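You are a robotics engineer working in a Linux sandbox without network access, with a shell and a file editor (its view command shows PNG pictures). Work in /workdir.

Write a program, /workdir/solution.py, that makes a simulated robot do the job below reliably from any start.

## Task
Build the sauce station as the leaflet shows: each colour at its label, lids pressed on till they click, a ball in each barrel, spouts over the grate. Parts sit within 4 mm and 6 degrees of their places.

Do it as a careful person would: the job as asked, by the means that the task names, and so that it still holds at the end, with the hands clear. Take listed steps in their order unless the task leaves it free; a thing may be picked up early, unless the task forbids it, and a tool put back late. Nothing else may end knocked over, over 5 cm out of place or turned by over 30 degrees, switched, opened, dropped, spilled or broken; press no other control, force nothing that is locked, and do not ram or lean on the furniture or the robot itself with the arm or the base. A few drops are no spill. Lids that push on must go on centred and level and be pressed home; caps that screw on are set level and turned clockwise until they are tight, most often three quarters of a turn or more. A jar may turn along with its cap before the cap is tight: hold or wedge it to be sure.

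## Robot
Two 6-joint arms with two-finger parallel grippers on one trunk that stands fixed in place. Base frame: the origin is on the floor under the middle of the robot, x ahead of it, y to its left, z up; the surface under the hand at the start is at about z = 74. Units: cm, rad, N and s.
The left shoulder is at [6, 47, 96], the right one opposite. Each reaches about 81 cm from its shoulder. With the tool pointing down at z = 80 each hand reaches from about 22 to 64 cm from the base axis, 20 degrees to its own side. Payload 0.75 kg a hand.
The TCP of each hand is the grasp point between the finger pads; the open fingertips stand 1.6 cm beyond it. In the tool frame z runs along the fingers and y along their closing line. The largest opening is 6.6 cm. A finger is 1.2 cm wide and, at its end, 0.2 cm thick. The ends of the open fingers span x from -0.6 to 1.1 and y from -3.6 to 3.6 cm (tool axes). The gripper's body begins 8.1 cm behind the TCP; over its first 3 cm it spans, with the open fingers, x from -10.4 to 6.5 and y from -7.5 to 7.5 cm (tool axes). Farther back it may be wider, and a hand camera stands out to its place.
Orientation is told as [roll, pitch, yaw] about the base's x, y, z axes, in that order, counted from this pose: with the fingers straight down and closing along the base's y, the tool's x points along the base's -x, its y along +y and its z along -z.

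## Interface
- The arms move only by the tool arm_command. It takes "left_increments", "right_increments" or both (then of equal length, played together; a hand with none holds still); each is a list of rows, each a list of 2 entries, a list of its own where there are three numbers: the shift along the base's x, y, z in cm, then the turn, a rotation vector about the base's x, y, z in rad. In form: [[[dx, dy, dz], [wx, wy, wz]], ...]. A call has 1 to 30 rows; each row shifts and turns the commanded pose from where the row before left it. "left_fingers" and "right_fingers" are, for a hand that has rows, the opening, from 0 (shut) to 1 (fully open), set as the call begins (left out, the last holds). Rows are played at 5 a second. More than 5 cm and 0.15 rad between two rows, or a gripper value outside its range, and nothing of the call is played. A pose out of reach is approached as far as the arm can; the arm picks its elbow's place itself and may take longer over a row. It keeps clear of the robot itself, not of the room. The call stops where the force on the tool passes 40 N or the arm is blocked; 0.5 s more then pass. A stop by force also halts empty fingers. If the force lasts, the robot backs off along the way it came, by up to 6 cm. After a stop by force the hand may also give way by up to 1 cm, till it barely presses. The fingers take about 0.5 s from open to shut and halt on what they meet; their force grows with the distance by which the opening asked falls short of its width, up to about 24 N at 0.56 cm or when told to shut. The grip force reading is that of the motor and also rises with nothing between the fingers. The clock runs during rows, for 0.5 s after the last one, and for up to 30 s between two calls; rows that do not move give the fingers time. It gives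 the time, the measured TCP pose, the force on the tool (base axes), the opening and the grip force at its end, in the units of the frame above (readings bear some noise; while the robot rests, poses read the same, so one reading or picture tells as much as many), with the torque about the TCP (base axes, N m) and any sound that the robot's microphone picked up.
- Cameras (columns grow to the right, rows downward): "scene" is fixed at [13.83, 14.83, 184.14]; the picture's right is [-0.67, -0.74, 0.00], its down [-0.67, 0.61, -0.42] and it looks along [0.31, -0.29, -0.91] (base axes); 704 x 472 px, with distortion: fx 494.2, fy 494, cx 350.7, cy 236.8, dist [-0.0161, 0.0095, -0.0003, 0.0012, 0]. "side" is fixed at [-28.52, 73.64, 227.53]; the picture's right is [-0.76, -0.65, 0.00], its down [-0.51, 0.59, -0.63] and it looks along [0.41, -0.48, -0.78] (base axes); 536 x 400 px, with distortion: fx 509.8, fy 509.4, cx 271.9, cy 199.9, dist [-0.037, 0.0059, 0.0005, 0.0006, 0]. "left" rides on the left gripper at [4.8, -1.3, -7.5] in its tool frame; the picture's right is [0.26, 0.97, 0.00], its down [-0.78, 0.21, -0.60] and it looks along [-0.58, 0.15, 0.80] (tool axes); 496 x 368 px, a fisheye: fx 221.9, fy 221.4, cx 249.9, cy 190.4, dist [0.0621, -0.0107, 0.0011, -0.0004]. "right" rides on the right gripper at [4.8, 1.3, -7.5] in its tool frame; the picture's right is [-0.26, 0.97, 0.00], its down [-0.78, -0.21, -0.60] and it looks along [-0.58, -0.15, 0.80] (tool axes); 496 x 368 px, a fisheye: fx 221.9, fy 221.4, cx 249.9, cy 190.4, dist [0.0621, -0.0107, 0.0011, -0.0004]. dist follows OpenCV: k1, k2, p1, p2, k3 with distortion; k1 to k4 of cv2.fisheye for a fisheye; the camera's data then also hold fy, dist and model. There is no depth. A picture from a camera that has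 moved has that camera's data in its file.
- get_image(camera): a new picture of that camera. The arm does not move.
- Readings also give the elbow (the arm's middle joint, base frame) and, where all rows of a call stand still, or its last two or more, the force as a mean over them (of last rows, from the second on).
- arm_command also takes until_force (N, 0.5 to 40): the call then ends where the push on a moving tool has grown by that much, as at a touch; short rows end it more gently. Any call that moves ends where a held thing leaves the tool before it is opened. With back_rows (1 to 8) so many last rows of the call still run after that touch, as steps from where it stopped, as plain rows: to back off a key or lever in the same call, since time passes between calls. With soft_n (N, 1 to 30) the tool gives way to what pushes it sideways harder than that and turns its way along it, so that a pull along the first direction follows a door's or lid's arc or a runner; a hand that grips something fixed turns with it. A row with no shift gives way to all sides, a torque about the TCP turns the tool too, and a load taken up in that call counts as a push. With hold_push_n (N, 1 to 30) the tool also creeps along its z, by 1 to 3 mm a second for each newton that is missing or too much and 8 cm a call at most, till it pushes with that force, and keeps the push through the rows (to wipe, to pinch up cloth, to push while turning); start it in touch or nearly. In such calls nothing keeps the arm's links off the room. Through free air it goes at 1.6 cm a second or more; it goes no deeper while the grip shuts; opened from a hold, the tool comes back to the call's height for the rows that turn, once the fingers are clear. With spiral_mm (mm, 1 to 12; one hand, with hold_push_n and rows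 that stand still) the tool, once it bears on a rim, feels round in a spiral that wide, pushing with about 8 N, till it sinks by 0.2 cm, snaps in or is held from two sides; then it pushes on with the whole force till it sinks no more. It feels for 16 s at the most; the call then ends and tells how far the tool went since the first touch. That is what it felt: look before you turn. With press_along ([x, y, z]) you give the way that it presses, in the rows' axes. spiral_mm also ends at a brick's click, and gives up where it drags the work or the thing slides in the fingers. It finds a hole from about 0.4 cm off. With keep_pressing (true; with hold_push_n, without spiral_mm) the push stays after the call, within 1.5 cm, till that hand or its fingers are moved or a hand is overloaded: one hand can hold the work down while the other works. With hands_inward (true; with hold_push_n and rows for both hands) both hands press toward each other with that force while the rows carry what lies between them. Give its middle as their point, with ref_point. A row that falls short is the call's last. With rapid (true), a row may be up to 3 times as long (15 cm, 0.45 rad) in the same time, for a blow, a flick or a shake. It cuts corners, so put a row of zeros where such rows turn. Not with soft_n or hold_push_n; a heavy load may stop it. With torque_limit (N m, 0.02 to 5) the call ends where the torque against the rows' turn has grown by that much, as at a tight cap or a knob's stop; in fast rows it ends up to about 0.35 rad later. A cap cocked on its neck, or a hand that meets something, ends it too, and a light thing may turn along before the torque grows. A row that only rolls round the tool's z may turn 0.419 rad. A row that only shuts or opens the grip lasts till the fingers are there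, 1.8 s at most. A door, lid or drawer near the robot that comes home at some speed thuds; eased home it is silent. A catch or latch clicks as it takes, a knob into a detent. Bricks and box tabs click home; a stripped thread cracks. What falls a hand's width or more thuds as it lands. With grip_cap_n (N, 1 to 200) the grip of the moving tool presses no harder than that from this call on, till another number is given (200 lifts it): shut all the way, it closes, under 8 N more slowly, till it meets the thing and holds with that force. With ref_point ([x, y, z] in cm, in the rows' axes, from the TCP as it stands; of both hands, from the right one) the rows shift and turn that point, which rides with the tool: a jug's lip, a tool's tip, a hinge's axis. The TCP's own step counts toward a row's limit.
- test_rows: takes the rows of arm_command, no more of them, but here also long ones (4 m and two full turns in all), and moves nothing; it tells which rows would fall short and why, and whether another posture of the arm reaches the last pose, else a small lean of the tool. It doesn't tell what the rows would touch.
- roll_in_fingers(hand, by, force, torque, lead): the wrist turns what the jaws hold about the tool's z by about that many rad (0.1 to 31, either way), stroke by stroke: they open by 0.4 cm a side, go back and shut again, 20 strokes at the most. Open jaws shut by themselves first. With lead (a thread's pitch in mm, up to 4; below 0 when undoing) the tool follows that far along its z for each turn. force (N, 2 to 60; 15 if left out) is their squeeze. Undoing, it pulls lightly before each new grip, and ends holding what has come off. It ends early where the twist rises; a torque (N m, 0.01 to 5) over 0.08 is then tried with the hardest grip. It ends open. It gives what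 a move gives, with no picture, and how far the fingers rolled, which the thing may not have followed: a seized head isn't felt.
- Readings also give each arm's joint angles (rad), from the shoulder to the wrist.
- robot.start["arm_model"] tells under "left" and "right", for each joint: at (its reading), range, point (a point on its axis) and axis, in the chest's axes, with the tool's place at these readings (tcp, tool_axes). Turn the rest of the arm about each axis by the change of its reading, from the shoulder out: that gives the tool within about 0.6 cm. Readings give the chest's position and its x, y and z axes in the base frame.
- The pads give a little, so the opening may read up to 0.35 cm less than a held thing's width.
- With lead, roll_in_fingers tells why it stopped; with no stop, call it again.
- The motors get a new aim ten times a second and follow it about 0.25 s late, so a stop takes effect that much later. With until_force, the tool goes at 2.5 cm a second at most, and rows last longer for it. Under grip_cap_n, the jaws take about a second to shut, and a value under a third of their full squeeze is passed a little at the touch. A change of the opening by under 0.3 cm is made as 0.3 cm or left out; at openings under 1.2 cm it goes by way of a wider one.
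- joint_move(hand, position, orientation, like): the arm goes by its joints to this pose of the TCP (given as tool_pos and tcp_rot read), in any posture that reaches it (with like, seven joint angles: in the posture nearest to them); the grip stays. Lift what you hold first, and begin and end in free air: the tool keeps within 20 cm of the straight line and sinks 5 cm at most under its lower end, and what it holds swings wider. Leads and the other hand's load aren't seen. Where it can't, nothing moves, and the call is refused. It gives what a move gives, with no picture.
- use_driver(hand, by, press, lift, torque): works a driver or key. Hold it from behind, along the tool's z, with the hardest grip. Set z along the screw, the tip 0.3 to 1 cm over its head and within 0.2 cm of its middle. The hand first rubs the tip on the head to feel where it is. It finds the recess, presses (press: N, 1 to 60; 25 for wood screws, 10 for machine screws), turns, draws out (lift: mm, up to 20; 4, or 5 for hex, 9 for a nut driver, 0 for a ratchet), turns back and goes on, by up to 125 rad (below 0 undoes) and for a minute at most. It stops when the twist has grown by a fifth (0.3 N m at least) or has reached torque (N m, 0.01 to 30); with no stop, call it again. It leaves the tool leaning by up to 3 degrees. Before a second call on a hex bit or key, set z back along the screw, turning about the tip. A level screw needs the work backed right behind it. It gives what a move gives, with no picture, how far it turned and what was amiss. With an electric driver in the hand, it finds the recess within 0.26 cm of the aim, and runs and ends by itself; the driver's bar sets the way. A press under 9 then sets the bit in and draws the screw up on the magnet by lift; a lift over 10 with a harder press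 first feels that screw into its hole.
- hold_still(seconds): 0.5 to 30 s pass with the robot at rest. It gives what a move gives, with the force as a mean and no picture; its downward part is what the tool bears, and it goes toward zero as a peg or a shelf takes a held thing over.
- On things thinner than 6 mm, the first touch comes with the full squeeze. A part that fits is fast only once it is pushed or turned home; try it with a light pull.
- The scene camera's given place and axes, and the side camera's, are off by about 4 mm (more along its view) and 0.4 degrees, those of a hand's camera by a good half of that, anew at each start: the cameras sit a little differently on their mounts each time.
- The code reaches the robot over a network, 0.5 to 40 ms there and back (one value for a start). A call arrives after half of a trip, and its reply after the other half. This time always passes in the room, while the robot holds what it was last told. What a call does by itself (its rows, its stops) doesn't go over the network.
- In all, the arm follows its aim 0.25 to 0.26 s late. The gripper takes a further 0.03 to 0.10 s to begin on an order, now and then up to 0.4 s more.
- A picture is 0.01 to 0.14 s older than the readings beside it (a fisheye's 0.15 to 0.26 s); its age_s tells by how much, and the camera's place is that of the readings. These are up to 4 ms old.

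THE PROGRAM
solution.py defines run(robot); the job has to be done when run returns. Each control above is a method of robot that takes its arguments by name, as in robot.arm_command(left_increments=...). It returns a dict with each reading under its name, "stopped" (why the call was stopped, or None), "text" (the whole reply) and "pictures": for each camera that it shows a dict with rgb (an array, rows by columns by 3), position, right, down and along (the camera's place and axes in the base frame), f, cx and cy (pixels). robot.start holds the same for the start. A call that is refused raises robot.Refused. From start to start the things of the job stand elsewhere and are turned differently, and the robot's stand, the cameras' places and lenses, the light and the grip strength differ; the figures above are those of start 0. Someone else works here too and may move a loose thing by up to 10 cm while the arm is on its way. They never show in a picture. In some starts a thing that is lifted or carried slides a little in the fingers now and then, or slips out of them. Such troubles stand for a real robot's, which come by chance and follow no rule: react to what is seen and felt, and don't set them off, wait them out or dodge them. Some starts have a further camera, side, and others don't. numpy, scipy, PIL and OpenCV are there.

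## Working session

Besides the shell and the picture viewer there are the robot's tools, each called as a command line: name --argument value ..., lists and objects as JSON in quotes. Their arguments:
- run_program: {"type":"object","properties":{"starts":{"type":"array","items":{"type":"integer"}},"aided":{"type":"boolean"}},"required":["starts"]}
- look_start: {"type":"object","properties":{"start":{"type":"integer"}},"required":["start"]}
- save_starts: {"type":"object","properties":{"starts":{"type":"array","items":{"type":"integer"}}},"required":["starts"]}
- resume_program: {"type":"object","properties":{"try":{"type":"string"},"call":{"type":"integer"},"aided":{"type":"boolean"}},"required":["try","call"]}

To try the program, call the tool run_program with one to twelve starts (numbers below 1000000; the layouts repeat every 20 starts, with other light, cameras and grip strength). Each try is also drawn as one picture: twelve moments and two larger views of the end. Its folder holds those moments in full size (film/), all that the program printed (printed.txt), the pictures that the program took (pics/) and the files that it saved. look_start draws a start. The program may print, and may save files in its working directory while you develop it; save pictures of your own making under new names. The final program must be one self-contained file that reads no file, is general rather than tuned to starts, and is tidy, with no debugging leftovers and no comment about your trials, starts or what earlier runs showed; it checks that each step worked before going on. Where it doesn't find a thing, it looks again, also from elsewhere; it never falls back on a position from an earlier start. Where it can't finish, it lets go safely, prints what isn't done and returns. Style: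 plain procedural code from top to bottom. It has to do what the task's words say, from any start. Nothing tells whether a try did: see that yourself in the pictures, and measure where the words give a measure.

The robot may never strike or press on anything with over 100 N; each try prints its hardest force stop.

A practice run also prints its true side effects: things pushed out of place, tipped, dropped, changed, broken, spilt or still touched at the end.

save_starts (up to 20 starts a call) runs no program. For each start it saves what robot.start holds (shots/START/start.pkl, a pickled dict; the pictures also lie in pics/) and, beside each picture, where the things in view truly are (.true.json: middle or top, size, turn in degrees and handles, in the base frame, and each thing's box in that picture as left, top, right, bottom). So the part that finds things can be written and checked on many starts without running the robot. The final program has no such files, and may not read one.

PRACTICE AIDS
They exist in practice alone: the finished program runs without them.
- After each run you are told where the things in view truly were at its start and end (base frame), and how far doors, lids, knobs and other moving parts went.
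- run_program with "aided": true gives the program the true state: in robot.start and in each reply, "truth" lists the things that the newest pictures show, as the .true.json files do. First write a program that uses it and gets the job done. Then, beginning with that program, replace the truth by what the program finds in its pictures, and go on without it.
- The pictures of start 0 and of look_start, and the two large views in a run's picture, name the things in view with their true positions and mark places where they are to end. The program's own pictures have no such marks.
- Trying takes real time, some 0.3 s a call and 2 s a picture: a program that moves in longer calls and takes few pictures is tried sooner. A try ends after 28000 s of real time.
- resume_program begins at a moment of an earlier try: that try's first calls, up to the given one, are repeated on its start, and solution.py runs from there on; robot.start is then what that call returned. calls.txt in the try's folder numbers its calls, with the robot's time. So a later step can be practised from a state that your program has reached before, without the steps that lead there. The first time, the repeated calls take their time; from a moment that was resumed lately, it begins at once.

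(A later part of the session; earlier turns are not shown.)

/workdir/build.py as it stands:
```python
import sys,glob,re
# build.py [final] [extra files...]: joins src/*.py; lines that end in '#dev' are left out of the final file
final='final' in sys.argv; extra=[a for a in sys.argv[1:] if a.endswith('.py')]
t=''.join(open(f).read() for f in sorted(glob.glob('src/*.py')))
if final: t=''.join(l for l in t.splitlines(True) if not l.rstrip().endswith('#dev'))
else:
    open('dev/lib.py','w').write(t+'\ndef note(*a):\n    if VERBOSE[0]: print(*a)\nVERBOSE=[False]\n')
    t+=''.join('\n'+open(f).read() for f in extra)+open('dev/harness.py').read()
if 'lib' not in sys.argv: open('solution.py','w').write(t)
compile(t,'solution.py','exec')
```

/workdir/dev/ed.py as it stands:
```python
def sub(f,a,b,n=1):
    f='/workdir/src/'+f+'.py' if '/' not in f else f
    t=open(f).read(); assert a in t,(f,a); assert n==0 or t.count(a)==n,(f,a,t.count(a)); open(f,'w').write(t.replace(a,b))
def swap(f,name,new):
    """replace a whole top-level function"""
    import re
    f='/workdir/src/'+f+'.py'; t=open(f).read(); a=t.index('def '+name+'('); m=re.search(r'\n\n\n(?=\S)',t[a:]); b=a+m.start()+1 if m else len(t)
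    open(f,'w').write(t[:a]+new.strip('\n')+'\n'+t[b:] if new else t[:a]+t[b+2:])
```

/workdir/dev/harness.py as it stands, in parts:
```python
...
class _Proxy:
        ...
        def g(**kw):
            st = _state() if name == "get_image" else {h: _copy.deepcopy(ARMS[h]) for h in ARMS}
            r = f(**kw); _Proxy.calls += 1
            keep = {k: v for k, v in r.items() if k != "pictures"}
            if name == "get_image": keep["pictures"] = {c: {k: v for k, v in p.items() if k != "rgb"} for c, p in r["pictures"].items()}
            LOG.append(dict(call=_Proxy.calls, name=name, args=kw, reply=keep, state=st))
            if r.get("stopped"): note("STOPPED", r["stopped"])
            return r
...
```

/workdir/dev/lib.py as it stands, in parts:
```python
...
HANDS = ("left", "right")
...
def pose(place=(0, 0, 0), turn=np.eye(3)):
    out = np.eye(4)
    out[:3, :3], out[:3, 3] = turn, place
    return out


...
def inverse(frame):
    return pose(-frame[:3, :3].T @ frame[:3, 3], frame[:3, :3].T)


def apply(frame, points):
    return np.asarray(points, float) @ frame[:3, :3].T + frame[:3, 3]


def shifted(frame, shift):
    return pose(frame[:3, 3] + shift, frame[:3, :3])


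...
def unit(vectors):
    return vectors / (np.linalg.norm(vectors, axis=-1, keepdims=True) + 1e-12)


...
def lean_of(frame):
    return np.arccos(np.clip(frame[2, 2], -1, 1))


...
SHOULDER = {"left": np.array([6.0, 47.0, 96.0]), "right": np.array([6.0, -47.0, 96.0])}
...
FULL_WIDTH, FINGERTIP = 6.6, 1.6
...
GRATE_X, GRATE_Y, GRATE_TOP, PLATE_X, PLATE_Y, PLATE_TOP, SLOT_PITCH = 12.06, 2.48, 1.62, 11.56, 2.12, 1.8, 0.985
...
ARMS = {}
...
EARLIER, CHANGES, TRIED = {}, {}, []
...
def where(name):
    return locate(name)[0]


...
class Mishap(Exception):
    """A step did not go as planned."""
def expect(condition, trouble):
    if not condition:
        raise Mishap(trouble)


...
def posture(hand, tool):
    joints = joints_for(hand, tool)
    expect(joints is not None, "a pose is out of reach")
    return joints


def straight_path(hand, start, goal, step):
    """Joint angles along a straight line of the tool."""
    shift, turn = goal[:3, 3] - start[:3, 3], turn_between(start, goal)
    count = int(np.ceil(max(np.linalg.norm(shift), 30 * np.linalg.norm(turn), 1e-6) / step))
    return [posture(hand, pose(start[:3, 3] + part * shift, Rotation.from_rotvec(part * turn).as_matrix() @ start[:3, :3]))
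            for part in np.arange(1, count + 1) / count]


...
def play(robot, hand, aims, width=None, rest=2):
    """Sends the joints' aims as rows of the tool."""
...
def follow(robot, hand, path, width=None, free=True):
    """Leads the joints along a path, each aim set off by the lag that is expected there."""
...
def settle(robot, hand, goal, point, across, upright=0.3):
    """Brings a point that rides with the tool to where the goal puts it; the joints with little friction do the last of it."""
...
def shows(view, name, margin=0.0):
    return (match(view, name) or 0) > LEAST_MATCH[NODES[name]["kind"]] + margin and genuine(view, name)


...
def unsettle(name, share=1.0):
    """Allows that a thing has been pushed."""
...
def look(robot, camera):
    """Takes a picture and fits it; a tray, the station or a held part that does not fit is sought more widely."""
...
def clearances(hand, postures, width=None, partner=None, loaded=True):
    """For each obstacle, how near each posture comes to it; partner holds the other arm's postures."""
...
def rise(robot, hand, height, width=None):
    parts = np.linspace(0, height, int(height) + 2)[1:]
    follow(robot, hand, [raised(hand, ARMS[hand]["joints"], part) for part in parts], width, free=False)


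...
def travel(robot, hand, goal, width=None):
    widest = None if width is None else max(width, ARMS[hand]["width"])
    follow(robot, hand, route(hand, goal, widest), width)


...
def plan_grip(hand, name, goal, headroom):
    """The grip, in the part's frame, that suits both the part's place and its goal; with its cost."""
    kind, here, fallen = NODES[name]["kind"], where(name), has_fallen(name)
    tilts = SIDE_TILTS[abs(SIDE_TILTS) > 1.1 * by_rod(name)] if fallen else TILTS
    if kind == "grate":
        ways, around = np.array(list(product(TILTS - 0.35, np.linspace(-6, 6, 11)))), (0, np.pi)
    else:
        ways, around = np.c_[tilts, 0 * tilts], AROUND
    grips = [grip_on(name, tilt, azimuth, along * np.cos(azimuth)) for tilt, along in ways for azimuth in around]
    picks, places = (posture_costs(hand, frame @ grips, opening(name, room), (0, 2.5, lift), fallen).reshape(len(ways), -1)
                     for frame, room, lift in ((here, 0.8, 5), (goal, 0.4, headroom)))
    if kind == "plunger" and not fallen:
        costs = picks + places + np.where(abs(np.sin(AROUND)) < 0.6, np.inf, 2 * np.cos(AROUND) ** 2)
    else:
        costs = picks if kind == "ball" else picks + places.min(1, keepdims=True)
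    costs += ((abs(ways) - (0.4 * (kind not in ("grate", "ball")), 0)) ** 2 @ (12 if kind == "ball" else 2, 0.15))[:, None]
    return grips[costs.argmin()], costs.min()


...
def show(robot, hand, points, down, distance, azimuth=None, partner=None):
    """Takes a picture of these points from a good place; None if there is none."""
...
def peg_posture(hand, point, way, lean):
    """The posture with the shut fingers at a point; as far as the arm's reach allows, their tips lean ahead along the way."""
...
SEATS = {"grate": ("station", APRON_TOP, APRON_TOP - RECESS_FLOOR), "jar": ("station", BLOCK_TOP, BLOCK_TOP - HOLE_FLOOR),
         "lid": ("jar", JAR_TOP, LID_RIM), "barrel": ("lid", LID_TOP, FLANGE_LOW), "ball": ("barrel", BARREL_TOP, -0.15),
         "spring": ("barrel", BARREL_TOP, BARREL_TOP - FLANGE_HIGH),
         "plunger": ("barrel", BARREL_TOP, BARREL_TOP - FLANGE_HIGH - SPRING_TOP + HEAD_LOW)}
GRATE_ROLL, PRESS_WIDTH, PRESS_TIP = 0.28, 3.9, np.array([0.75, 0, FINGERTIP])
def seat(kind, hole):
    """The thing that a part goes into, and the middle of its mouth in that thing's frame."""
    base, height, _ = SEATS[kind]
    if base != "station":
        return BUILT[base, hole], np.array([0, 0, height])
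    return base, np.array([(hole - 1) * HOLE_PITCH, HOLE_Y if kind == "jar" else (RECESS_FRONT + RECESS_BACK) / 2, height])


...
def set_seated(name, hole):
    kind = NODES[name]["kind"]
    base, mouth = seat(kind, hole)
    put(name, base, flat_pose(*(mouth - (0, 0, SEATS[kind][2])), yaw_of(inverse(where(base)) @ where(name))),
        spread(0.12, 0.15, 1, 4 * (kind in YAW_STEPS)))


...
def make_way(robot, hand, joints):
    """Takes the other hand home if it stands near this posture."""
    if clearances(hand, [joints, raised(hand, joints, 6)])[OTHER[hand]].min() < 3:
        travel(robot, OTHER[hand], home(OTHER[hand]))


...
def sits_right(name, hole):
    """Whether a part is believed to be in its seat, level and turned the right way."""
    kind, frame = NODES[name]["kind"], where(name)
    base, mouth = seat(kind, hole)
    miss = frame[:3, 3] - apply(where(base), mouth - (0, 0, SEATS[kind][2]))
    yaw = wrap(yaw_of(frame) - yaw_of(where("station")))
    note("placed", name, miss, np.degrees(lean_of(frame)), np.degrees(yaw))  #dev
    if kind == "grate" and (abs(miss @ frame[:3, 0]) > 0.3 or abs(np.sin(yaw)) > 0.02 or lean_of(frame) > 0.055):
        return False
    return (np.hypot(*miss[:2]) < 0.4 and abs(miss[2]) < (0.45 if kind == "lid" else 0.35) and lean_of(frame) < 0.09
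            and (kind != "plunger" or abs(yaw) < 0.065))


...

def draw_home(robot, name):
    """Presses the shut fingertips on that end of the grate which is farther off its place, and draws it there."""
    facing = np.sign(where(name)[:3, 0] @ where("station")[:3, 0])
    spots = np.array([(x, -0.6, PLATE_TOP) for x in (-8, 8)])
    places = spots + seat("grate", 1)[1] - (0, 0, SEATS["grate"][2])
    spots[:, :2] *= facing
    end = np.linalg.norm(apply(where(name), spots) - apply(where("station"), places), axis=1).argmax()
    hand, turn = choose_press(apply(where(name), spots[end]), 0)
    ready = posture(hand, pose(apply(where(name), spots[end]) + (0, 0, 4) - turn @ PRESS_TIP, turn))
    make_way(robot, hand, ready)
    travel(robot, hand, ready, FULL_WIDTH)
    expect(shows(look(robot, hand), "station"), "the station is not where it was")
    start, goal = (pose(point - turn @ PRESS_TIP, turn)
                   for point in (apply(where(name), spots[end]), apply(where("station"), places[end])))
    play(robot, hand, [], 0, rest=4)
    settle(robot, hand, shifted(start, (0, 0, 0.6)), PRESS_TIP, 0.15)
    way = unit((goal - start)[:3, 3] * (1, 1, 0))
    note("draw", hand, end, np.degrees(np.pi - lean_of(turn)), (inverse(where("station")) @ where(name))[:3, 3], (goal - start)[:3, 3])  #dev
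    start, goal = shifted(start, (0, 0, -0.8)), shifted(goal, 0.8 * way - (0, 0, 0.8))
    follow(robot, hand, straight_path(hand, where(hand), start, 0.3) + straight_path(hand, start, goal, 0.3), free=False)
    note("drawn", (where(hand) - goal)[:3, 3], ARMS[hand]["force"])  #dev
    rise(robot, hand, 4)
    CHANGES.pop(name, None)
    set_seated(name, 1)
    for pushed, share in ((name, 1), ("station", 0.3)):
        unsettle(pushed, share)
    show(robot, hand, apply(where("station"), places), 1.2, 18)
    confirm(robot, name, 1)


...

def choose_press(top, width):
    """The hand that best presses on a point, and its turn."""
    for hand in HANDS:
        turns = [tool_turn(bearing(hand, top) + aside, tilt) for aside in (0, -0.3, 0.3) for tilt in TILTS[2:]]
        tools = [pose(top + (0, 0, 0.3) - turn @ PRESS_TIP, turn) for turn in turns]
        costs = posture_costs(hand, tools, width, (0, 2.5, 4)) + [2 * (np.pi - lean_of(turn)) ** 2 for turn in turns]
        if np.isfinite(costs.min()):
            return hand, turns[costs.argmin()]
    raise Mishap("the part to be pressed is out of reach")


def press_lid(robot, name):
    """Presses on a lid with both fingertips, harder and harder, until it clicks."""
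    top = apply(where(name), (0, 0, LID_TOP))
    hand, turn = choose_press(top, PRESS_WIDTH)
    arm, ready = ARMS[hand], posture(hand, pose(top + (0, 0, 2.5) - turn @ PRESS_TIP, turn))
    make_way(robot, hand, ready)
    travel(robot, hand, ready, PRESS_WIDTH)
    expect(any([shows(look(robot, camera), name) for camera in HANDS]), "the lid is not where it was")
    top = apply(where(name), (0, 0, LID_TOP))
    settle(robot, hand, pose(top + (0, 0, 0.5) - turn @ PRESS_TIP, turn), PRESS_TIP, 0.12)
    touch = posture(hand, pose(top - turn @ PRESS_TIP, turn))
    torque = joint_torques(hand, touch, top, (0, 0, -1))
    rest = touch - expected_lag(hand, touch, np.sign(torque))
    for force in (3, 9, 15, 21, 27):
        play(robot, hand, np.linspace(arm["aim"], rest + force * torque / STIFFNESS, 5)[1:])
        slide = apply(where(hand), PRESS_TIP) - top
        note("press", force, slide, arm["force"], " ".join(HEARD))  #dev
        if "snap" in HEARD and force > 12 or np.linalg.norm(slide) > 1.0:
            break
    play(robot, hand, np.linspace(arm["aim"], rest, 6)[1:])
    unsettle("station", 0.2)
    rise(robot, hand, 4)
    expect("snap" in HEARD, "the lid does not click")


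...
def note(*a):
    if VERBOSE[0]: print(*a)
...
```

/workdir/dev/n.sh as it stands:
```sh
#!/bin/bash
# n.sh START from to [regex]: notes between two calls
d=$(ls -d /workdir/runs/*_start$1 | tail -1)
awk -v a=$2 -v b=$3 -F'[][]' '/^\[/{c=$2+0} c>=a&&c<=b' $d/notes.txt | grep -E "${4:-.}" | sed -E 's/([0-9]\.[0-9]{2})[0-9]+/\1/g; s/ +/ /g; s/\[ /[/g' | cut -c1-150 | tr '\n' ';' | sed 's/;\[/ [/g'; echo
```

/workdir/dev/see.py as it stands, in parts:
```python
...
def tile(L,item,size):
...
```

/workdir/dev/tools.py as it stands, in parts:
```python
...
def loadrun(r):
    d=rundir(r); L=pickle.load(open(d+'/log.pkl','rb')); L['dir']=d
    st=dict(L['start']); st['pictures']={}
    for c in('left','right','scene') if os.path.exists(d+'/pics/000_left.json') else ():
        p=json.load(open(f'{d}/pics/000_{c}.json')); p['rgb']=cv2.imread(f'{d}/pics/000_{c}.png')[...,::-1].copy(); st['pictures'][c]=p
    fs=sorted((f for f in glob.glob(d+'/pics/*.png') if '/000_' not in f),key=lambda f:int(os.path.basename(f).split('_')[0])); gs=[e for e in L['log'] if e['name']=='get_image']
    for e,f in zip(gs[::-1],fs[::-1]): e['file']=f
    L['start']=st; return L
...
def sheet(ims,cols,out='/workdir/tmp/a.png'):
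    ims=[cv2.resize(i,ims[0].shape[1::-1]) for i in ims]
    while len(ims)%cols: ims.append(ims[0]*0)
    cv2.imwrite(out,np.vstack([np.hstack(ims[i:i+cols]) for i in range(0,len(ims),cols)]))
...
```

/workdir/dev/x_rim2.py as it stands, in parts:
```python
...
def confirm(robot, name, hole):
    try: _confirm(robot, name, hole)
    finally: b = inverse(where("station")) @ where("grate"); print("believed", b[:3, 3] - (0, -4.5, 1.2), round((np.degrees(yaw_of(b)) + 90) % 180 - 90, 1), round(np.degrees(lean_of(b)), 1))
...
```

```bash
cd /workdir && dev/n.sh 10 80 100 'draw|placed|MISHAP|search|plan|inspect|station'; dev/n.sh 17 60 100 'MISHAP|search|before|slot'; dev/n.sh 48 80 112 'MISHAP|search|draw'; ./py - <<'E'
from ed import *
sub('i_job','''def choose_press(top, width):
    """The hand that best presses on a point, and its turn."""
    for hand in HANDS:
''','''def choose_press(hands, top, width):
    """The first of the hands that can press on a point, and its best turn."""
    for hand in hands:
''')
sub('i_job','choose_press(top, PRESS_WIDTH)','choose_press(HANDS, top, PRESS_WIDTH)')
swap('i_job','draw_home','''
def draw_home(robot, name):
    """Presses the shut fingertips on that end of the grate which is farther off its place, and draws it there."""
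    spots = np.array([(x, -0.6, PLATE_TOP) for x in (-8, 8)])
    places = spots + seat("grate", 1)[1] - (0, 0, SEATS["grate"][2])
    spots[:, :2] *= np.sign(where(name)[:3, 0] @ where("station")[:3, 0])
    end = np.linalg.norm(apply(where(name), spots) - apply(where("station"), places), axis=1).argmax()
    top = apply(where(name), spots[end])
    hand, turn = choose_press(sorted(HANDS, key=lambda hand: np.linalg.norm(top - SHOULDER[hand])), top, 0)
    ready = posture(hand, pose(top + (0, 0, 4) - turn @ PRESS_TIP, turn))
    make_way(robot, hand, ready)
    travel(robot, hand, ready, FULL_WIDTH)
    expect(shows(look(robot, hand), "station"), "the station is not where it was")
    top, place = apply(where(name), spots[end]), apply(where("station"), places[end])
    start, goal = (pose(point - (0, 0, 0.8) - turn @ PRESS_TIP, turn) for point in (top, place + 0.8 * unit(place - top)))
    play(robot, hand, [], 0, rest=4)
    settle(robot, hand, shifted(start, (0, 0, 1.4)), PRESS_TIP, 0.15)
    note("draw", hand, end, np.degrees(np.pi - lean_of(turn)), (inverse(where("station")) @ where(name))[:3, 3], (goal - start)[:3, 3])  #dev
    follow(robot, hand, straight_path(hand, where(hand), start, 0.3) + straight_path(hand, start, goal, 0.3), free=False)
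    note("drawn", (where(hand) - goal)[:3, 3], ARMS[hand]["force"])  #dev
    rise(robot, hand, 4)
    CHANGES.pop(name, None)
    set_seated(name, 1)
    unsettle(name)
    unsettle("station", 0.3)
    show(robot, hand, apply(where("station"), places), 1.2, 18)
    confirm(robot, name, 1)
''')
sub('i_job','(top, place + 0.8 * unit(place - top)))','(top, place + 0.8 * way))')
sub('i_job','''    start, goal = (pose(point - (0, 0, 0.8)''','''    way = unit((place - top) * (1, 1, 0))
    start, goal = (pose(point - (0, 0, 0.8)''')
E
python build.py dev/x_rim2.py; grep -n "choose_lean\|pushed" src/*.py
```

```text
[81] inspect grate right 0.64 [81] placed grate [-1.62 1.94 0.61] 0.87 177.33 [81] MISHAP grate the grate does not sit right [89] draw left 1 20. [-2.18 -5.91 1.78] [1.99 -2.06 -0.69] [89] MISHAP grate a pose is out of reach [96] draw left 1 20. [-2.17 -5.9 1.76] [1.99 -2.05 -0.67] [96] MISHAP grate a pose is out of reach;
[73] slot shift right camera 0.02 [73] slots 10.54 [73] before grate 0.82 [73] slots 10.54 [75] slots 11.4 [75] slots 11.45 [75] slots 10.61 [75] slots 10.23 [75] slots 10.89 [75] slots 11.93 [75] slots 10.1 [75] slots 9.17 [75] slots 11.88 [75] slots 11.24 [75] search grate right camera [0.81 0.77 0.76 0.76] [47.82 -41.29 74.4 ] [75] before grate 0.81 [75] slots 11.41 [75] MISHAP grate the grate is not where it was [85] slots 11.41 [85] slots 11.38 [85] slots 10.21 [85] slots 11.46 [85] slots 11.79 [85] slots 11.73 [85] slots 11.43 [85] slots 11.73 [85] slots 8.57 [85] slots 11.87 [85] slots 9.63 [85] search grate right camera [0.84 0.84 0.81 0.73] [47.98 -42.76 74.42] [88] slot shift right camera 0.09 [88] slots 10.88 [88] before grate 0.82 [88] slots 10.88 [90] slot shift right camera 0.02 [90] slots 10.34 [90] before grate 0.81 [90] slots 10.34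 [94] slot shift right camera 0.04;
[85] MISHAP grate the grate does not sit right [87] MISHAP grate the grate is out of reach [97] search grate right camera [1.62 1.61 1.46 1.45] [30.55 -5.08 75.48] [106] draw left 1 25. [1.21 -5.76 1.58] [1.61 1.18 -0.38] [107] drawn [-0.33 -0.84 1.48] [3.7 -13.5 2.3] [112] MISHAP grate the grate does not sit right;
src/f_search.py:251:    """Allows that a thing has been pushed."""
src/h_slide.py:98:def choose_lean(hand, points, way, leans, pushed):
src/h_slide.py:102:        room = min(gap.min() for name, gap in gaps.items() if name not in ("station", pushed))
src/h_slide.py:105:    raise Mishap(f"there is no room to slide the {pushed}")
src/h_slide.py:131:    lean = choose_lean(hand, start + np.outer(lengths, way), way, (0.48, 0.3, 0) if catch < 3 else (0.3, 0), "station")
```

```bash
cd /workdir && ./py - <<'E'
from ed import *
swap('h_slide','choose_lean','''
def choose_lean(hand, points, way, leans):
    """The first of these leans at which the shut fingers pass the points with the hand clear of all but the station."""
    for lean in leans:
        gaps = clearances(hand, [peg_posture(hand, point, way, lean) for point in points], 0)
        room = min(gap.min() for name, gap in gaps.items() if name != "station")
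        if room > (0.2 if lean == leans[-1] else 0.8):
            return lean
    raise Mishap("there is no room to slide the station")
''')
sub('h_slide','else (0.3, 0), "station")','else (0.3, 0))')
E
python build.py dev/x_rim2.py
```

```text
(no output)
```

run_program --starts '[10,14,19,61,68,70,5,6]' --aided true

```text
start 10: the program ran to its end; ended at 253 s after 114 calls; force stops 0; side effects: none; picture: runs/042_start10/film.png
truly, at the start (base frame, cm): sauce station middle [43.7, -4.5, 77.3], turned -86.0 degrees; brown sauce jar middle [48.8, 17.5, 79.4], turned -90.0 degrees; pump barrel middle [37.1, -25.5, 80.4], turned -84.0 degrees; valve ball middle [29.8, 33.2, 75.2], turned -90.0 degrees; pump spring middle [29.7, -26.8, 76.6], turned -84.0 degrees; brown plunger middle [49.1, -37.4, 79.1], turned -84.0 degrees; yellow sauce jar middle [48.8, 34.9, 79.4], turned -90.0 degrees; pump barrel middle [37.8, -32.0, 80.4], turned -84.0 degrees; valve ball middle [29.8, 26.2, 75.2], turned -90.0 degrees; pump spring middle [30.4, -33.2, 76.6], turned -84.0 degrees; yellow plunger middle [47.6, -24.3, 79.1], turned -84.0 degrees; red sauce jar middle [48.8, 26.2, 79.4], turned -90.0 degrees; pump barrel middle [38.5, -38.6, 80.4], turned -84.0 degrees; valve ball middle [29.8, 19.2, 75.2], turned -90.0 degrees; pump spring middle [31.1, -39.5, 76.6], turned -84.0 degrees; red plunger middle [48.4, -30.9, 79.1], turned -84.0 degrees
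truly, at the end (base frame, cm): sauce station middle [39.1, -3.4, 77.3], turned -86.0 degrees; brown sauce jar middle [48.8, 17.5, 79.4], turned -90.0 degrees; pump barrel middle [37.1, -25.1, 80.4], turned -83.0 degrees; valve ball middle [29.8, 33.2, 75.2], turned -90.0 degrees; pump spring middle [29.7, -26.3, 76.6], turned -83.0 degrees; brown plunger middle [49.1, -36.9, 79.0], turned -85.0 degrees; yellow sauce jar middle [48.8, 34.9, 79.4], turned -90.0 degrees; pump barrel middle [37.8, -31.6, 80.4], turned -83.0 degrees; valve ball middle [29.8, 26.2, 75.2], turned -90.0 degrees; pump spring middle [30.4, -32.7, 76.6], turned -83.0 degrees; yellow plunger middle [47.6, -23.7, 79.0], turned -87.0 degrees; red sauce jar middle [48.8, 26.2, 79.4], turned -90.0 degrees; pump barrel middle [38.6, -38.2, 80.4], turned -84.0 degrees; valve ball middle [29.8, 19.2, 75.2], turned -90.0 degrees; pump spring middle [31.1, -39.0, 76.6], turned -83.0 degrees; red plunger middle [48.4, -30.1, 79.0], turned -89.0 degrees
shift [-2.08 -1.19 -0.05]
believed [ 0.09 -0.08 -0.02] 5.4 0.6
mishap 83 grate the grate does not sit right
believed [ 0.09  0.39 -0.07] -3.5 3.5
mishap 97 grate the grate does not sit right
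believed [-0.04 -0.17 -0.08] 0.1 0.2
The sauce station is built.
calls 114 real 143 cpu 20

start 14: the program ran to its end; ended at 273 s after 119 calls; force stops 0; side effects: none; picture: runs/042_start14/film.png
truly, at the start (base frame, cm): sauce station middle [49.7, -3.6, 77.3], turned 37.0 degrees; brown sauce jar middle [53.8, 17.5, 79.4], turned -90.0 degrees; pump barrel middle [39.8, -26.1, 80.4], turned -92.0 degrees; valve ball middle [34.8, 33.2, 75.2], turned -90.0 degrees; pump spring middle [32.2, -26.4, 76.6], turned -92.0 degrees; brown plunger middle [50.0, -39.6, 79.1], turned -92.0 degrees; yellow sauce jar middle [53.8, 34.9, 79.4], turned -90.0 degrees; pump barrel middle [39.6, -32.7, 80.4], turned -92.0 degrees; valve ball middle [34.8, 26.2, 75.2], turned -90.0 degrees; pump spring middle [32.1, -32.8, 76.6], turned -92.0 degrees; yellow plunger middle [50.4, -26.4, 79.1], turned -92.0 degrees; red sauce jar middle [53.8, 26.2, 79.4], turned -90.0 degrees; pump barrel middle [39.4, -39.3, 80.4], turned -92.0 degrees; valve ball middle [34.8, 19.2, 75.2], turned -90.0 degrees; pump spring middle [31.9, -39.2, 76.6], turned -92.0 degrees; red plunger middle [50.2, -33.0, 79.1], turned -92.0 degrees
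truly, at the end (base frame, cm): sauce station middle [42.2, -0.3, 77.3], turned -8.0 degrees; brown sauce jar middle [53.8, 17.5, 79.4], turned -90.0 degrees; pump barrel middle [39.7, -25.6, 80.4], turned -90.0 degrees; valve ball middle [34.8, 33.2, 75.2], turned -90.0 degrees; pump spring middle [32.2, -25.9, 76.6], turned -92.0 degrees; brown plunger middle [49.9, -39.0, 79.0], turned -93.0 degrees; yellow sauce jar middle [53.8, 34.9, 79.4], turned -90.0 degrees; pump barrel middle [39.5, -32.2, 80.4], turned -91.0 degrees; valve ball middle [34.8, 26.2, 75.2], turned -90.0 degrees; pump spring middle [32.0, -32.3, 76.6], turned -92.0 degrees; yellow plunger middle [50.2, -25.8, 79.0], turned -93.0 degrees; red sauce jar middle [53.8, 26.2, 79.4], turned -90.0 degrees; pump barrel middle [39.3, -38.8, 80.4], turned -92.0 degrees; valve ball middle [34.8, 19.2, 75.2], turned -90.0 degrees; pump spring middle [31.8, -38.7, 76.6], turned -92.0 degrees; red plunger middle [50.1, -32.4, 79.0], turned -92.0 degrees
shift [-2.18 -0.16 -0.05]
believed [-1.11 -0.32  0.22] -2.4 1.6
mishap 101 grate the grate does not sit right
believed [ 0.03  0.1  -0.05] 0.1 0.7
The sauce station is built.
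calls 119 real 144 cpu 18

start 19: the program ran to its end; ended at 308 s after 139 calls; force stops 0; side effects: none; picture: runs/042_start19/film.png
truly, at the start (base frame, cm): sauce station middle [55.5, -3.9, 77.3], turned -44.0 degrees; brown sauce jar middle [58.8, 17.5, 79.4], turned -90.0 degrees; pump barrel middle [47.7, -25.0, 80.4], turned -87.0 degrees; valve ball middle [39.8, 33.2, 75.2], turned -90.0 degrees; pump spring middle [40.2, -25.9, 76.6], turned -87.0 degrees; brown plunger middle [59.0, -37.6, 79.1], turned -87.0 degrees; yellow sauce jar middle [58.8, 34.9, 79.4], turned -90.0 degrees; pump barrel middle [48.0, -31.6, 80.4], turned -87.0 degrees; valve ball middle [39.8, 26.2, 75.2], turned -90.0 degrees; pump spring middle [40.6, -32.3, 76.6], turned -87.0 degrees; yellow plunger middle [58.3, -24.4, 79.1], turned -87.0 degrees; red sauce jar middle [58.8, 26.2, 79.4], turned -90.0 degrees; pump barrel middle [48.4, -38.2, 80.4], turned -87.0 degrees; valve ball middle [39.8, 19.2, 75.2], turned -90.0 degrees; pump spring middle [40.9, -38.7, 76.6], turned -87.0 degrees; red plunger middle [58.6, -31.0, 79.1], turned -87.0 degrees
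truly, at the end (base frame, cm): sauce station middle [47.4, -5.8, 77.3], turned -4.0 degrees; brown sauce jar middle [58.8, 17.5, 79.4], turned -90.0 degrees; pump barrel middle [47.7, -24.7, 80.4], turned -87.0 degrees; valve ball middle [39.8, 33.2, 75.2], turned -90.0 degrees; pump spring middle [40.2, -25.5, 76.6], turned -87.0 degrees; brown plunger middle [59.0, -37.2, 79.0], turned -89.0 degrees; yellow sauce jar middle [58.8, 34.9, 79.4], turned -90.0 degrees; pump barrel middle [48.0, -31.3, 80.4], turned -87.0 degrees; valve ball middle [39.8, 26.2, 75.2], turned -90.0 degrees; pump spring middle [40.5, -31.9, 76.6], turned -87.0 degrees; yellow plunger middle [58.2, -24.2, 79.0], turned -87.0 degrees; red sauce jar middle [58.8, 26.2, 79.4], turned -90.0 degrees; pump barrel middle [48.4, -37.9, 80.4], turned -87.0 degrees; valve ball middle [39.8, 19.2, 75.2], turned -90.0 degrees; pump spring middle [40.9, -38.3, 76.6], turned -87.0 degrees; red plunger middle [58.6, -30.7, 79.0], turned -88.0 degrees
shift [ 1.11 -0.92  0.  ]
believed [ 1.99 -0.6   0.14] 0.9 1.8
mishap 108 grate the grate does not sit right
believed [0.78 0.04 0.08] -1.0 2.0
mishap 122 grate the grate does not sit right
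believed [ 0.08  0.14 -0.11] -0.3 0.4
The sauce station is built.
calls 139 real 163 cpu 18

start 61: the program ran to its end; ended at 234 s after 102 calls; force stops 0; side effects: none; picture: runs/042_start61/film.png
truly, at the start (base frame, cm): sauce station middle [43.6, -4.4, 77.3], turned -88.0 degrees; brown sauce jar middle [53.8, 17.5, 79.4], turned -90.0 degrees; pump barrel middle [40.7, -24.7, 80.4], turned -87.0 degrees; valve ball middle [34.8, 33.2, 75.2], turned -90.0 degrees; pump spring middle [33.2, -25.7, 76.6], turned -87.0 degrees; brown plunger middle [52.0, -37.3, 79.1], turned -87.0 degrees; yellow sauce jar middle [53.8, 34.9, 79.4], turned -90.0 degrees; pump barrel middle [41.0, -31.3, 80.4], turned -87.0 degrees; valve ball middle [34.8, 26.2, 75.2], turned -90.0 degrees; pump spring middle [33.5, -32.1, 76.6], turned -87.0 degrees; yellow plunger middle [51.3, -24.1, 79.1], turned -87.0 degrees; red sauce jar middle [53.8, 26.2, 79.4], turned -90.0 degrees; pump barrel middle [41.4, -37.9, 80.4], turned -87.0 degrees; valve ball middle [34.8, 19.2, 75.2], turned -90.0 degrees; pump spring middle [33.9, -38.4, 76.6], turned -87.0 degrees; red plunger middle [51.6, -30.7, 79.1], turned -87.0 degrees
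truly, at the end (base frame, cm): sauce station middle [38.7, -3.4, 77.3], turned -87.0 degrees; brown sauce jar middle [53.8, 17.5, 79.4], turned -90.0 degrees; pump barrel middle [40.6, -24.2, 80.4], turned -87.0 degrees; valve ball middle [34.8, 33.2, 75.2], turned -90.0 degrees; pump spring middle [33.2, -25.1, 76.6], turned -87.0 degrees; brown plunger middle [52.0, -36.8, 79.0], turned -87.0 degrees; yellow sauce jar middle [53.8, 34.9, 79.4], turned -90.0 degrees; pump barrel middle [41.0, -30.8, 80.4], turned -87.0 degrees; valve ball middle [34.8, 26.2, 75.2], turned -90.0 degrees; pump spring middle [33.5, -31.5, 76.6], turned -87.0 degrees; yellow plunger middle [51.2, -23.6, 79.0], turned -86.0 degrees; red sauce jar middle [53.8, 26.2, 79.4], turned -90.0 degrees; pump barrel middle [41.4, -37.4, 80.4], turned -87.0 degrees; valve ball middle [34.8, 19.2, 75.2], turned -90.0 degrees; pump spring middle [33.9, -37.9, 76.6], turned -87.0 degrees; red plunger middle [51.6, -30.3, 79.0], turned -84.0 degrees
shift [-1.87 -0.24 -0.04]
believed [-1.96 -0.25  0.21] -1.5 1.3
mishap 70 grate the grate does not sit right
believed [-0.4   0.14  0.03] -0.1 0.7
mishap 82 grate the grate does not sit right
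believed [ 0.16  0.02 -0.02] 0.4 0.7
The sauce station is built.
calls 102 real 125 cpu 18

start 68: the program ran to its end; ended at 271 s after 122 calls; force stops 0; side effects: none; picture: runs/042_start68/film.png
truly, at the start (base frame, cm): sauce station middle [46.7, -3.8, 77.3], turned -89.0 degrees; brown sauce jar middle [54.3, 16.9, 79.4], turned -89.0 degrees; pump barrel middle [42.3, -26.5, 80.4], turned -94.0 degrees; valve ball middle [35.0, 32.3, 75.2], turned -89.0 degrees; pump spring middle [34.8, -26.5, 76.6], turned -94.0 degrees; brown plunger middle [52.1, -40.4, 79.1], turned -94.0 degrees; yellow sauce jar middle [54.0, 34.3, 79.4], turned -89.0 degrees; pump barrel middle [41.9, -33.1, 80.4], turned -94.0 degrees; valve ball middle [35.1, 25.3, 75.2], turned -89.0 degrees; pump spring middle [34.4, -32.9, 76.6], turned -94.0 degrees; yellow plunger middle [53.0, -27.2, 79.1], turned -94.0 degrees; red sauce jar middle [54.1, 25.6, 79.4], turned -89.0 degrees; pump barrel middle [41.5, -39.7, 80.4], turned -94.0 degrees; valve ball middle [35.2, 18.3, 75.2], turned -89.0 degrees; pump spring middle [34.0, -39.3, 76.6], turned -94.0 degrees; red plunger middle [52.5, -33.8, 79.1], turned -94.0 degrees
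truly, at the end (base frame, cm): sauce station middle [36.5, -4.0, 77.3], turned -89.0 degrees; brown sauce jar middle [54.3, 16.9, 79.4], turned -89.0 degrees; pump barrel middle [42.5, -25.9, 80.4], turned -96.0 degrees; valve ball middle [35.0, 32.3, 75.2], turned -89.0 degrees; pump spring middle [34.9, -25.9, 76.6], turned -94.0 degrees; brown plunger middle [52.2, -39.9, 79.0], turned -92.0 degrees; yellow sauce jar middle [54.0, 34.3, 79.4], turned -89.0 degrees; pump barrel middle [42.0, -32.5, 80.4], turned -95.0 degrees; valve ball middle [35.1, 25.3, 75.2], turned -89.0 degrees; pump spring middle [34.5, -32.3, 76.6], turned -94.0 degrees; yellow plunger middle [53.1, -26.4, 79.0], turned -97.0 degrees; red sauce jar middle [54.1, 25.6, 79.4], turned -89.0 degrees; pump barrel middle [41.6, -39.1, 80.4], turned -95.0 degrees; valve ball middle [35.2, 18.3, 75.2], turned -89.0 degrees; pump spring middle [34.1, -38.6, 76.6], turned -93.0 degrees; red plunger middle [52.7, -32.8, 79.0], turned -101.0 degrees
shift [-3.3  -0.84  0.01]
mishap 43 grate the grate is not where it was
believed [-3.25 -0.92  0.19] 1.7 1.7
mishap 102 grate the grate does not sit right
believed [ 0.16  0.07 -0.05] 0.1 0.7
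The sauce station is built.
calls 122 real 153 cpu 24

start 70: the program ran to its end; ended at 289 s after 124 calls; force stops 0; side effects: none; picture: runs/042_start70/film.png
truly, at the start (base frame, cm): sauce station middle [43.7, -4.5, 77.3], turned -86.0 degrees; brown sauce jar middle [48.8, 17.5, 79.4], turned -90.0 degrees; pump barrel middle [37.1, -25.5, 80.4], turned -84.0 degrees; valve ball middle [29.8, 33.2, 75.2], turned -90.0 degrees; pump spring middle [29.7, -26.8, 76.6], turned -84.0 degrees; brown plunger middle [49.1, -37.4, 79.1], turned -84.0 degrees; yellow sauce jar middle [48.8, 34.9, 79.4], turned -90.0 degrees; pump barrel middle [37.8, -32.0, 80.4], turned -84.0 degrees; valve ball middle [29.8, 26.2, 75.2], turned -90.0 degrees; pump spring middle [30.4, -33.2, 76.6], turned -84.0 degrees; yellow plunger middle [47.6, -24.3, 79.1], turned -84.0 degrees; red sauce jar middle [48.8, 26.2, 79.4], turned -90.0 degrees; pump barrel middle [38.5, -38.6, 80.4], turned -84.0 degrees; valve ball middle [29.8, 19.2, 75.2], turned -90.0 degrees; pump spring middle [31.1, -39.5, 76.6], turned -84.0 degrees; red plunger middle [48.4, -30.9, 79.1], turned -84.0 degrees
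truly, at the end (base frame, cm): sauce station middle [39.3, -3.9, 77.3], turned -85.0 degrees; brown sauce jar middle [48.8, 17.5, 79.4], turned -90.0 degrees; pump barrel middle [37.0, -25.0, 80.4], turned -84.0 degrees; valve ball middle [29.8, 33.2, 75.2], turned -90.0 degrees; pump spring middle [29.6, -26.4, 76.6], turned -84.0 degrees; brown plunger middle [49.0, -37.0, 79.0], turned -83.0 degrees; yellow sauce jar middle [48.8, 34.9, 79.4], turned -90.0 degrees; pump barrel middle [37.7, -31.6, 80.4], turned -84.0 degrees; valve ball middle [29.8, 26.2, 75.2], turned -90.0 degrees; pump spring middle [30.3, -32.7, 76.6], turned -84.0 degrees; yellow plunger middle [47.5, -23.7, 79.0], turned -87.0 degrees; red sauce jar middle [48.8, 26.2, 79.4], turned -90.0 degrees; pump barrel middle [38.5, -38.2, 80.4], turned -84.0 degrees; valve ball middle [29.8, 19.2, 75.2], turned -90.0 degrees; pump spring middle [31.1, -39.1, 76.6], turned -84.0 degrees; red plunger middle [48.3, -30.4, 79.0], turned -83.0 degrees
shift [-0.97 -1.12  0.03]
believed [ 0.72 -1.33  0.46] 1.8 3.6
mishap 90 grate the grate does not sit right
believed [ 0.17 -0.55  0.17] -0.4 5.1
mishap 104 grate the grate does not sit right
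believed [-0.14  0.02 -0.02] 0.1 1.0
The sauce station is built.
calls 124 real 157 cpu 22

start 5: the program ran to its end; ended at 438 s after 207 calls; force stops 0; side effects: none; picture: runs/042_start5/film.png
truly, at the start (base frame, cm): sauce station middle [57.2, -2.6, 77.3], turned -90.0 degrees; brown sauce jar middle [66.8, 18.2, 79.4], turned -89.0 degrees; pump barrel middle [55.1, -21.5, 80.4], turned -88.0 degrees; valve ball middle [47.5, 33.6, 75.2], turned -89.0 degrees; pump spring middle [47.6, -22.2, 76.6], turned -88.0 degrees; brown plunger middle [66.0, -34.4, 79.1], turned -88.0 degrees; yellow sauce jar middle [66.5, 35.6, 79.4], turned -89.0 degrees; pump barrel middle [55.2, -28.1, 80.4], turned -88.0 degrees; valve ball middle [47.6, 26.6, 75.2], turned -89.0 degrees; pump spring middle [47.7, -28.6, 76.6], turned -88.0 degrees; yellow plunger middle [65.7, -21.2, 79.1], turned -88.0 degrees; red sauce jar middle [66.6, 26.9, 79.4], turned -89.0 degrees; pump barrel middle [55.4, -34.7, 80.4], turned -88.0 degrees; valve ball middle [47.8, 19.6, 75.2], turned -89.0 degrees; pump spring middle [47.9, -35.0, 76.6], turned -88.0 degrees; red plunger middle [65.9, -27.8, 79.1], turned -88.0 degrees
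truly, at the end (base frame, cm): sauce station middle [47.4, -2.1, 77.3], turned -88.0 degrees; brown sauce jar middle [66.8, 18.2, 79.4], turned -89.0 degrees; pump barrel middle [55.0, -21.2, 80.4], turned -88.0 degrees; valve ball middle [47.5, 33.6, 75.2], turned -89.0 degrees; pump spring middle [47.5, -21.9, 76.6], turned -88.0 degrees; brown plunger middle [66.0, -34.0, 79.0], turned -89.0 degrees; yellow sauce jar middle [66.5, 35.6, 79.4], turned -89.0 degrees; pump barrel middle [55.2, -27.8, 80.4], turned -88.0 degrees; valve ball middle [47.6, 26.6, 75.2], turned -89.0 degrees; pump spring middle [47.7, -28.3, 76.6], turned -88.0 degrees; yellow plunger middle [65.6, -20.8, 79.1], turned -89.0 degrees; red sauce jar middle [66.6, 26.9, 79.4], turned -89.0 degrees; pump barrel middle [55.4, -34.4, 80.4], turned -88.0 degrees; valve ball middle [47.8, 19.6, 75.2], turned -89.0 degrees; pump spring middle [47.9, -34.7, 76.6], turned -88.0 degrees; red plunger middle [65.8, -27.4, 79.0], turned -89.0 degrees
shift [-1.36 -0.98  0.  ]
believed [-0.65 -1.35  0.44] 0.3 2.2
mishap 140 grate the grate does not sit right
believed [ 0.19  0.22 -0.38] -0.3 1.5
mishap 154 grate the grate does not sit right
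believed [-0.1   0.01 -0.41] -0.1 1.7
mishap 166 grate the grate does not sit right
believed [ 0.17  0.16 -0.37] -0.1 1.4
mishap 178 grate the grate does not sit right
believed [-0.11  0.02 -0.42] -0.1 2.0
mishap 190 grate the grate does not sit right
believed [ 0.18  0.09 -0.18] -0.0 0.5
The sauce station is built.
calls 207 real 226 cpu 34

start 6: the program ran to its end; ended at 294 s after 136 calls; force stops 0; side effects: none; picture: runs/042_start6/film.png
truly, at the start (base frame, cm): sauce station middle [48.7, -9.1, 77.3], turned -86.0 degrees; brown sauce jar middle [59.0, 11.9, 79.4], turned -95.0 degrees; pump barrel middle [49.5, -30.2, 80.4], turned -96.0 degrees; valve ball middle [41.3, 29.0, 75.2], turned -95.0 degrees; pump spring middle [42.0, -29.9, 76.6], turned -96.0 degrees; brown plunger middle [58.8, -44.4, 79.1], turned -96.0 degrees; yellow sauce jar middle [60.3, 29.2, 79.4], turned -95.0 degrees; pump barrel middle [48.9, -36.7, 80.4], turned -96.0 degrees; valve ball middle [40.7, 22.1, 75.2], turned -95.0 degrees; pump spring middle [41.4, -36.3, 76.6], turned -96.0 degrees; yellow plunger middle [60.1, -31.2, 79.1], turned -96.0 degrees; red sauce jar middle [59.7, 20.6, 79.4], turned -95.0 degrees; pump barrel middle [48.2, -43.3, 80.4], turned -96.0 degrees; valve ball middle [40.2, 15.1, 75.2], turned -95.0 degrees; pump spring middle [40.8, -42.7, 76.6], turned -96.0 degrees; red plunger middle [59.5, -37.8, 79.1], turned -96.0 degrees
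truly, at the end (base frame, cm): sauce station middle [41.3, -6.0, 77.3], turned -92.0 degrees; brown sauce jar middle [59.0, 11.9, 79.4], turned -95.0 degrees; pump barrel middle [49.6, -29.7, 80.4], turned -95.0 degrees; valve ball middle [41.3, 29.0, 75.2], turned -95.0 degrees; pump spring middle [42.1, -29.4, 76.6], turned -96.0 degrees; brown plunger middle [58.8, -43.9, 79.0], turned -96.0 degrees; yellow sauce jar middle [60.3, 29.2, 79.4], turned -95.0 degrees; pump barrel middle [48.9, -36.3, 80.4], turned -95.0 degrees; valve ball middle [40.7, 22.1, 75.2], turned -95.0 degrees; pump spring middle [41.5, -35.7, 76.6], turned -96.0 degrees; yellow plunger middle [60.2, -30.8, 79.0], turned -96.0 degrees; red sauce jar middle [59.7, 20.6, 79.4], turned -95.0 degrees; pump barrel middle [48.3, -42.9, 80.4], turned -96.0 degrees; valve ball middle [40.2, 15.1, 75.2], turned -95.0 degrees; pump spring middle [40.8, -42.1, 76.6], turned -96.0 degrees; red plunger middle [59.5, -37.4, 79.0], turned -95.0 degrees
shift [-2.86 -0.84  0.07]
believed [-2.95 -1.    0.17] 4.7 1.2
mishap 114 grate the grate does not sit right
believed [ 0.2   0.14 -0.11] -0.1 0.5
The sauce station is built.
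calls 136 real 153 cpu 20
```

```bash
cd /workdir && ./py - <<'E'
from ed import *
sub('i_job','''    if kind == "grate" and (abs(miss @ frame[:3, 0]) > 0.3 or abs(np.sin(yaw)) > 0.02 or lean_of(frame) > 0.055):
        return False
''','''    if kind == "grate":
        return (abs(miss @ frame[:3, :3])[:2] < (0.3, 0.38)).all() and miss[2] < 0.35 and (
            abs(np.sin(yaw)) < 0.02 and lean_of(frame) < 0.055)
''')
sub('i_job','''        return (abs(miss @ frame[:3, :3])[:2] < (0.3, 0.38)).all() and miss[2] < 0.35 and (
            abs(np.sin(yaw)) < 0.02 and lean_of(frame) < 0.055)
''','''        along, across, up = miss @ frame[:3, :3]
        return abs(along) < 0.3 and abs(across) < 0.38 and up < 0.35 and abs(np.sin(yaw)) < 0.02 and lean_of(frame) < 0.055
''')
E
python build.py lib; ./py - <<'E'
from tools import *
from see import tile
ims=[]
for s in (10,14,19,61,68,70,5,6):
    L=loadrun(f'runs/042_start{s}'); g=[e for e in L['log'] if e['name']=='get_image']
    e=min(g[-2:],key=lambda e:np.linalg.norm(np.array(e['reply']['pictures'][e['args']['camera']]['position'])-(42,-4,76)))
    ims.append(tile(L,f"{e['call']}:grate:15",400))
sheet(ims,4)
E
```

```text
(no output)
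```

View /workdir/tmp/a.png

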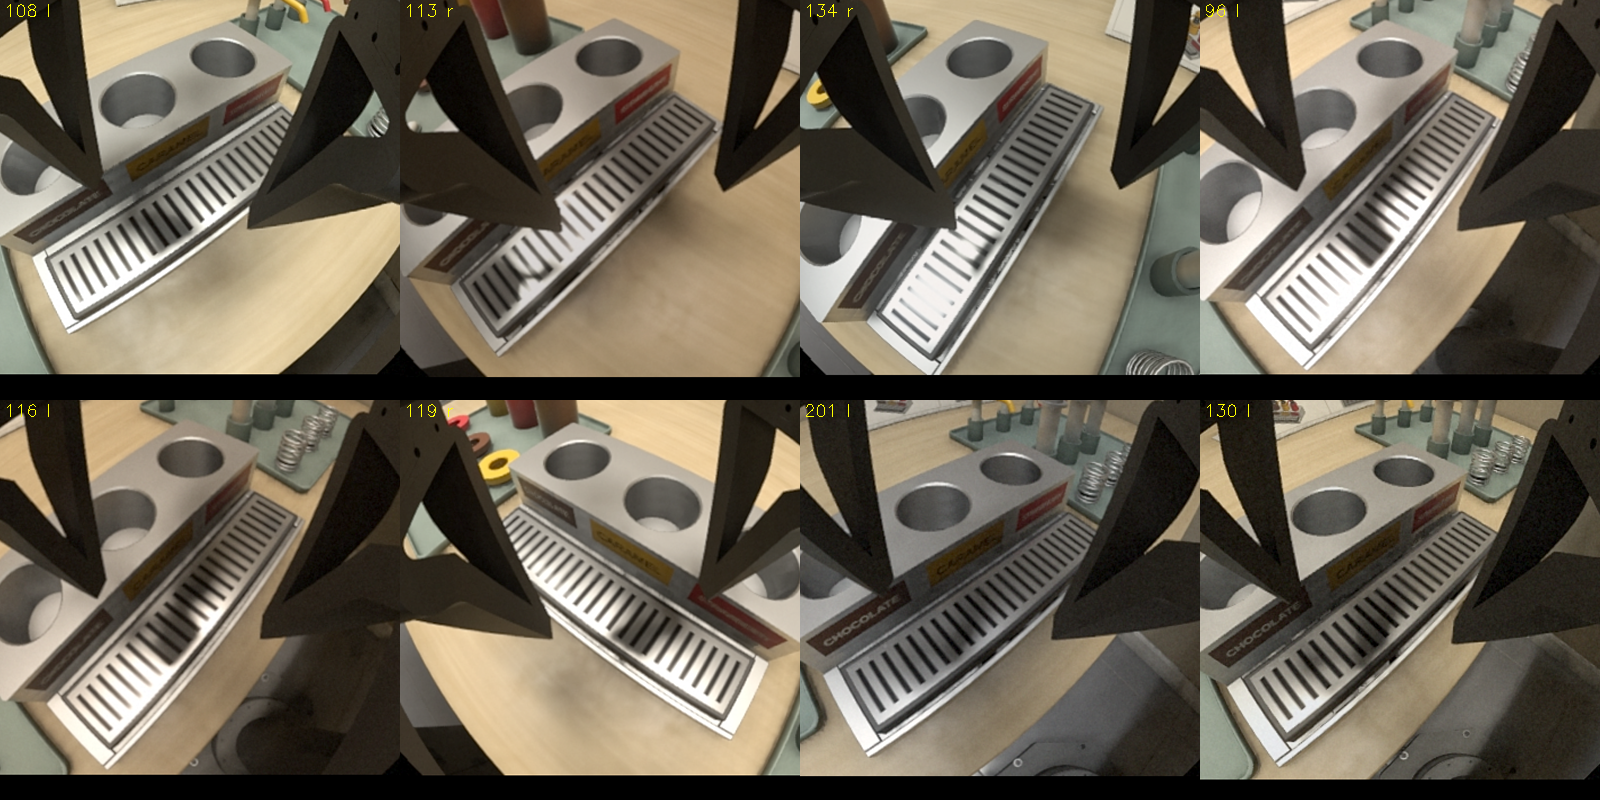

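```bash
cd /workdir && sed -i 's/^_ODDS = .*/_ODDS = {"grate": 0.3, "jar": 0.3, "lid": 0.3, "barrel": 0.4, "ball": 0.3, "spring": 0.4, "plunger": 0.4}/' dev/x_drop.py && python build.py dev/x_drop.py
```

```text
(no output)
```

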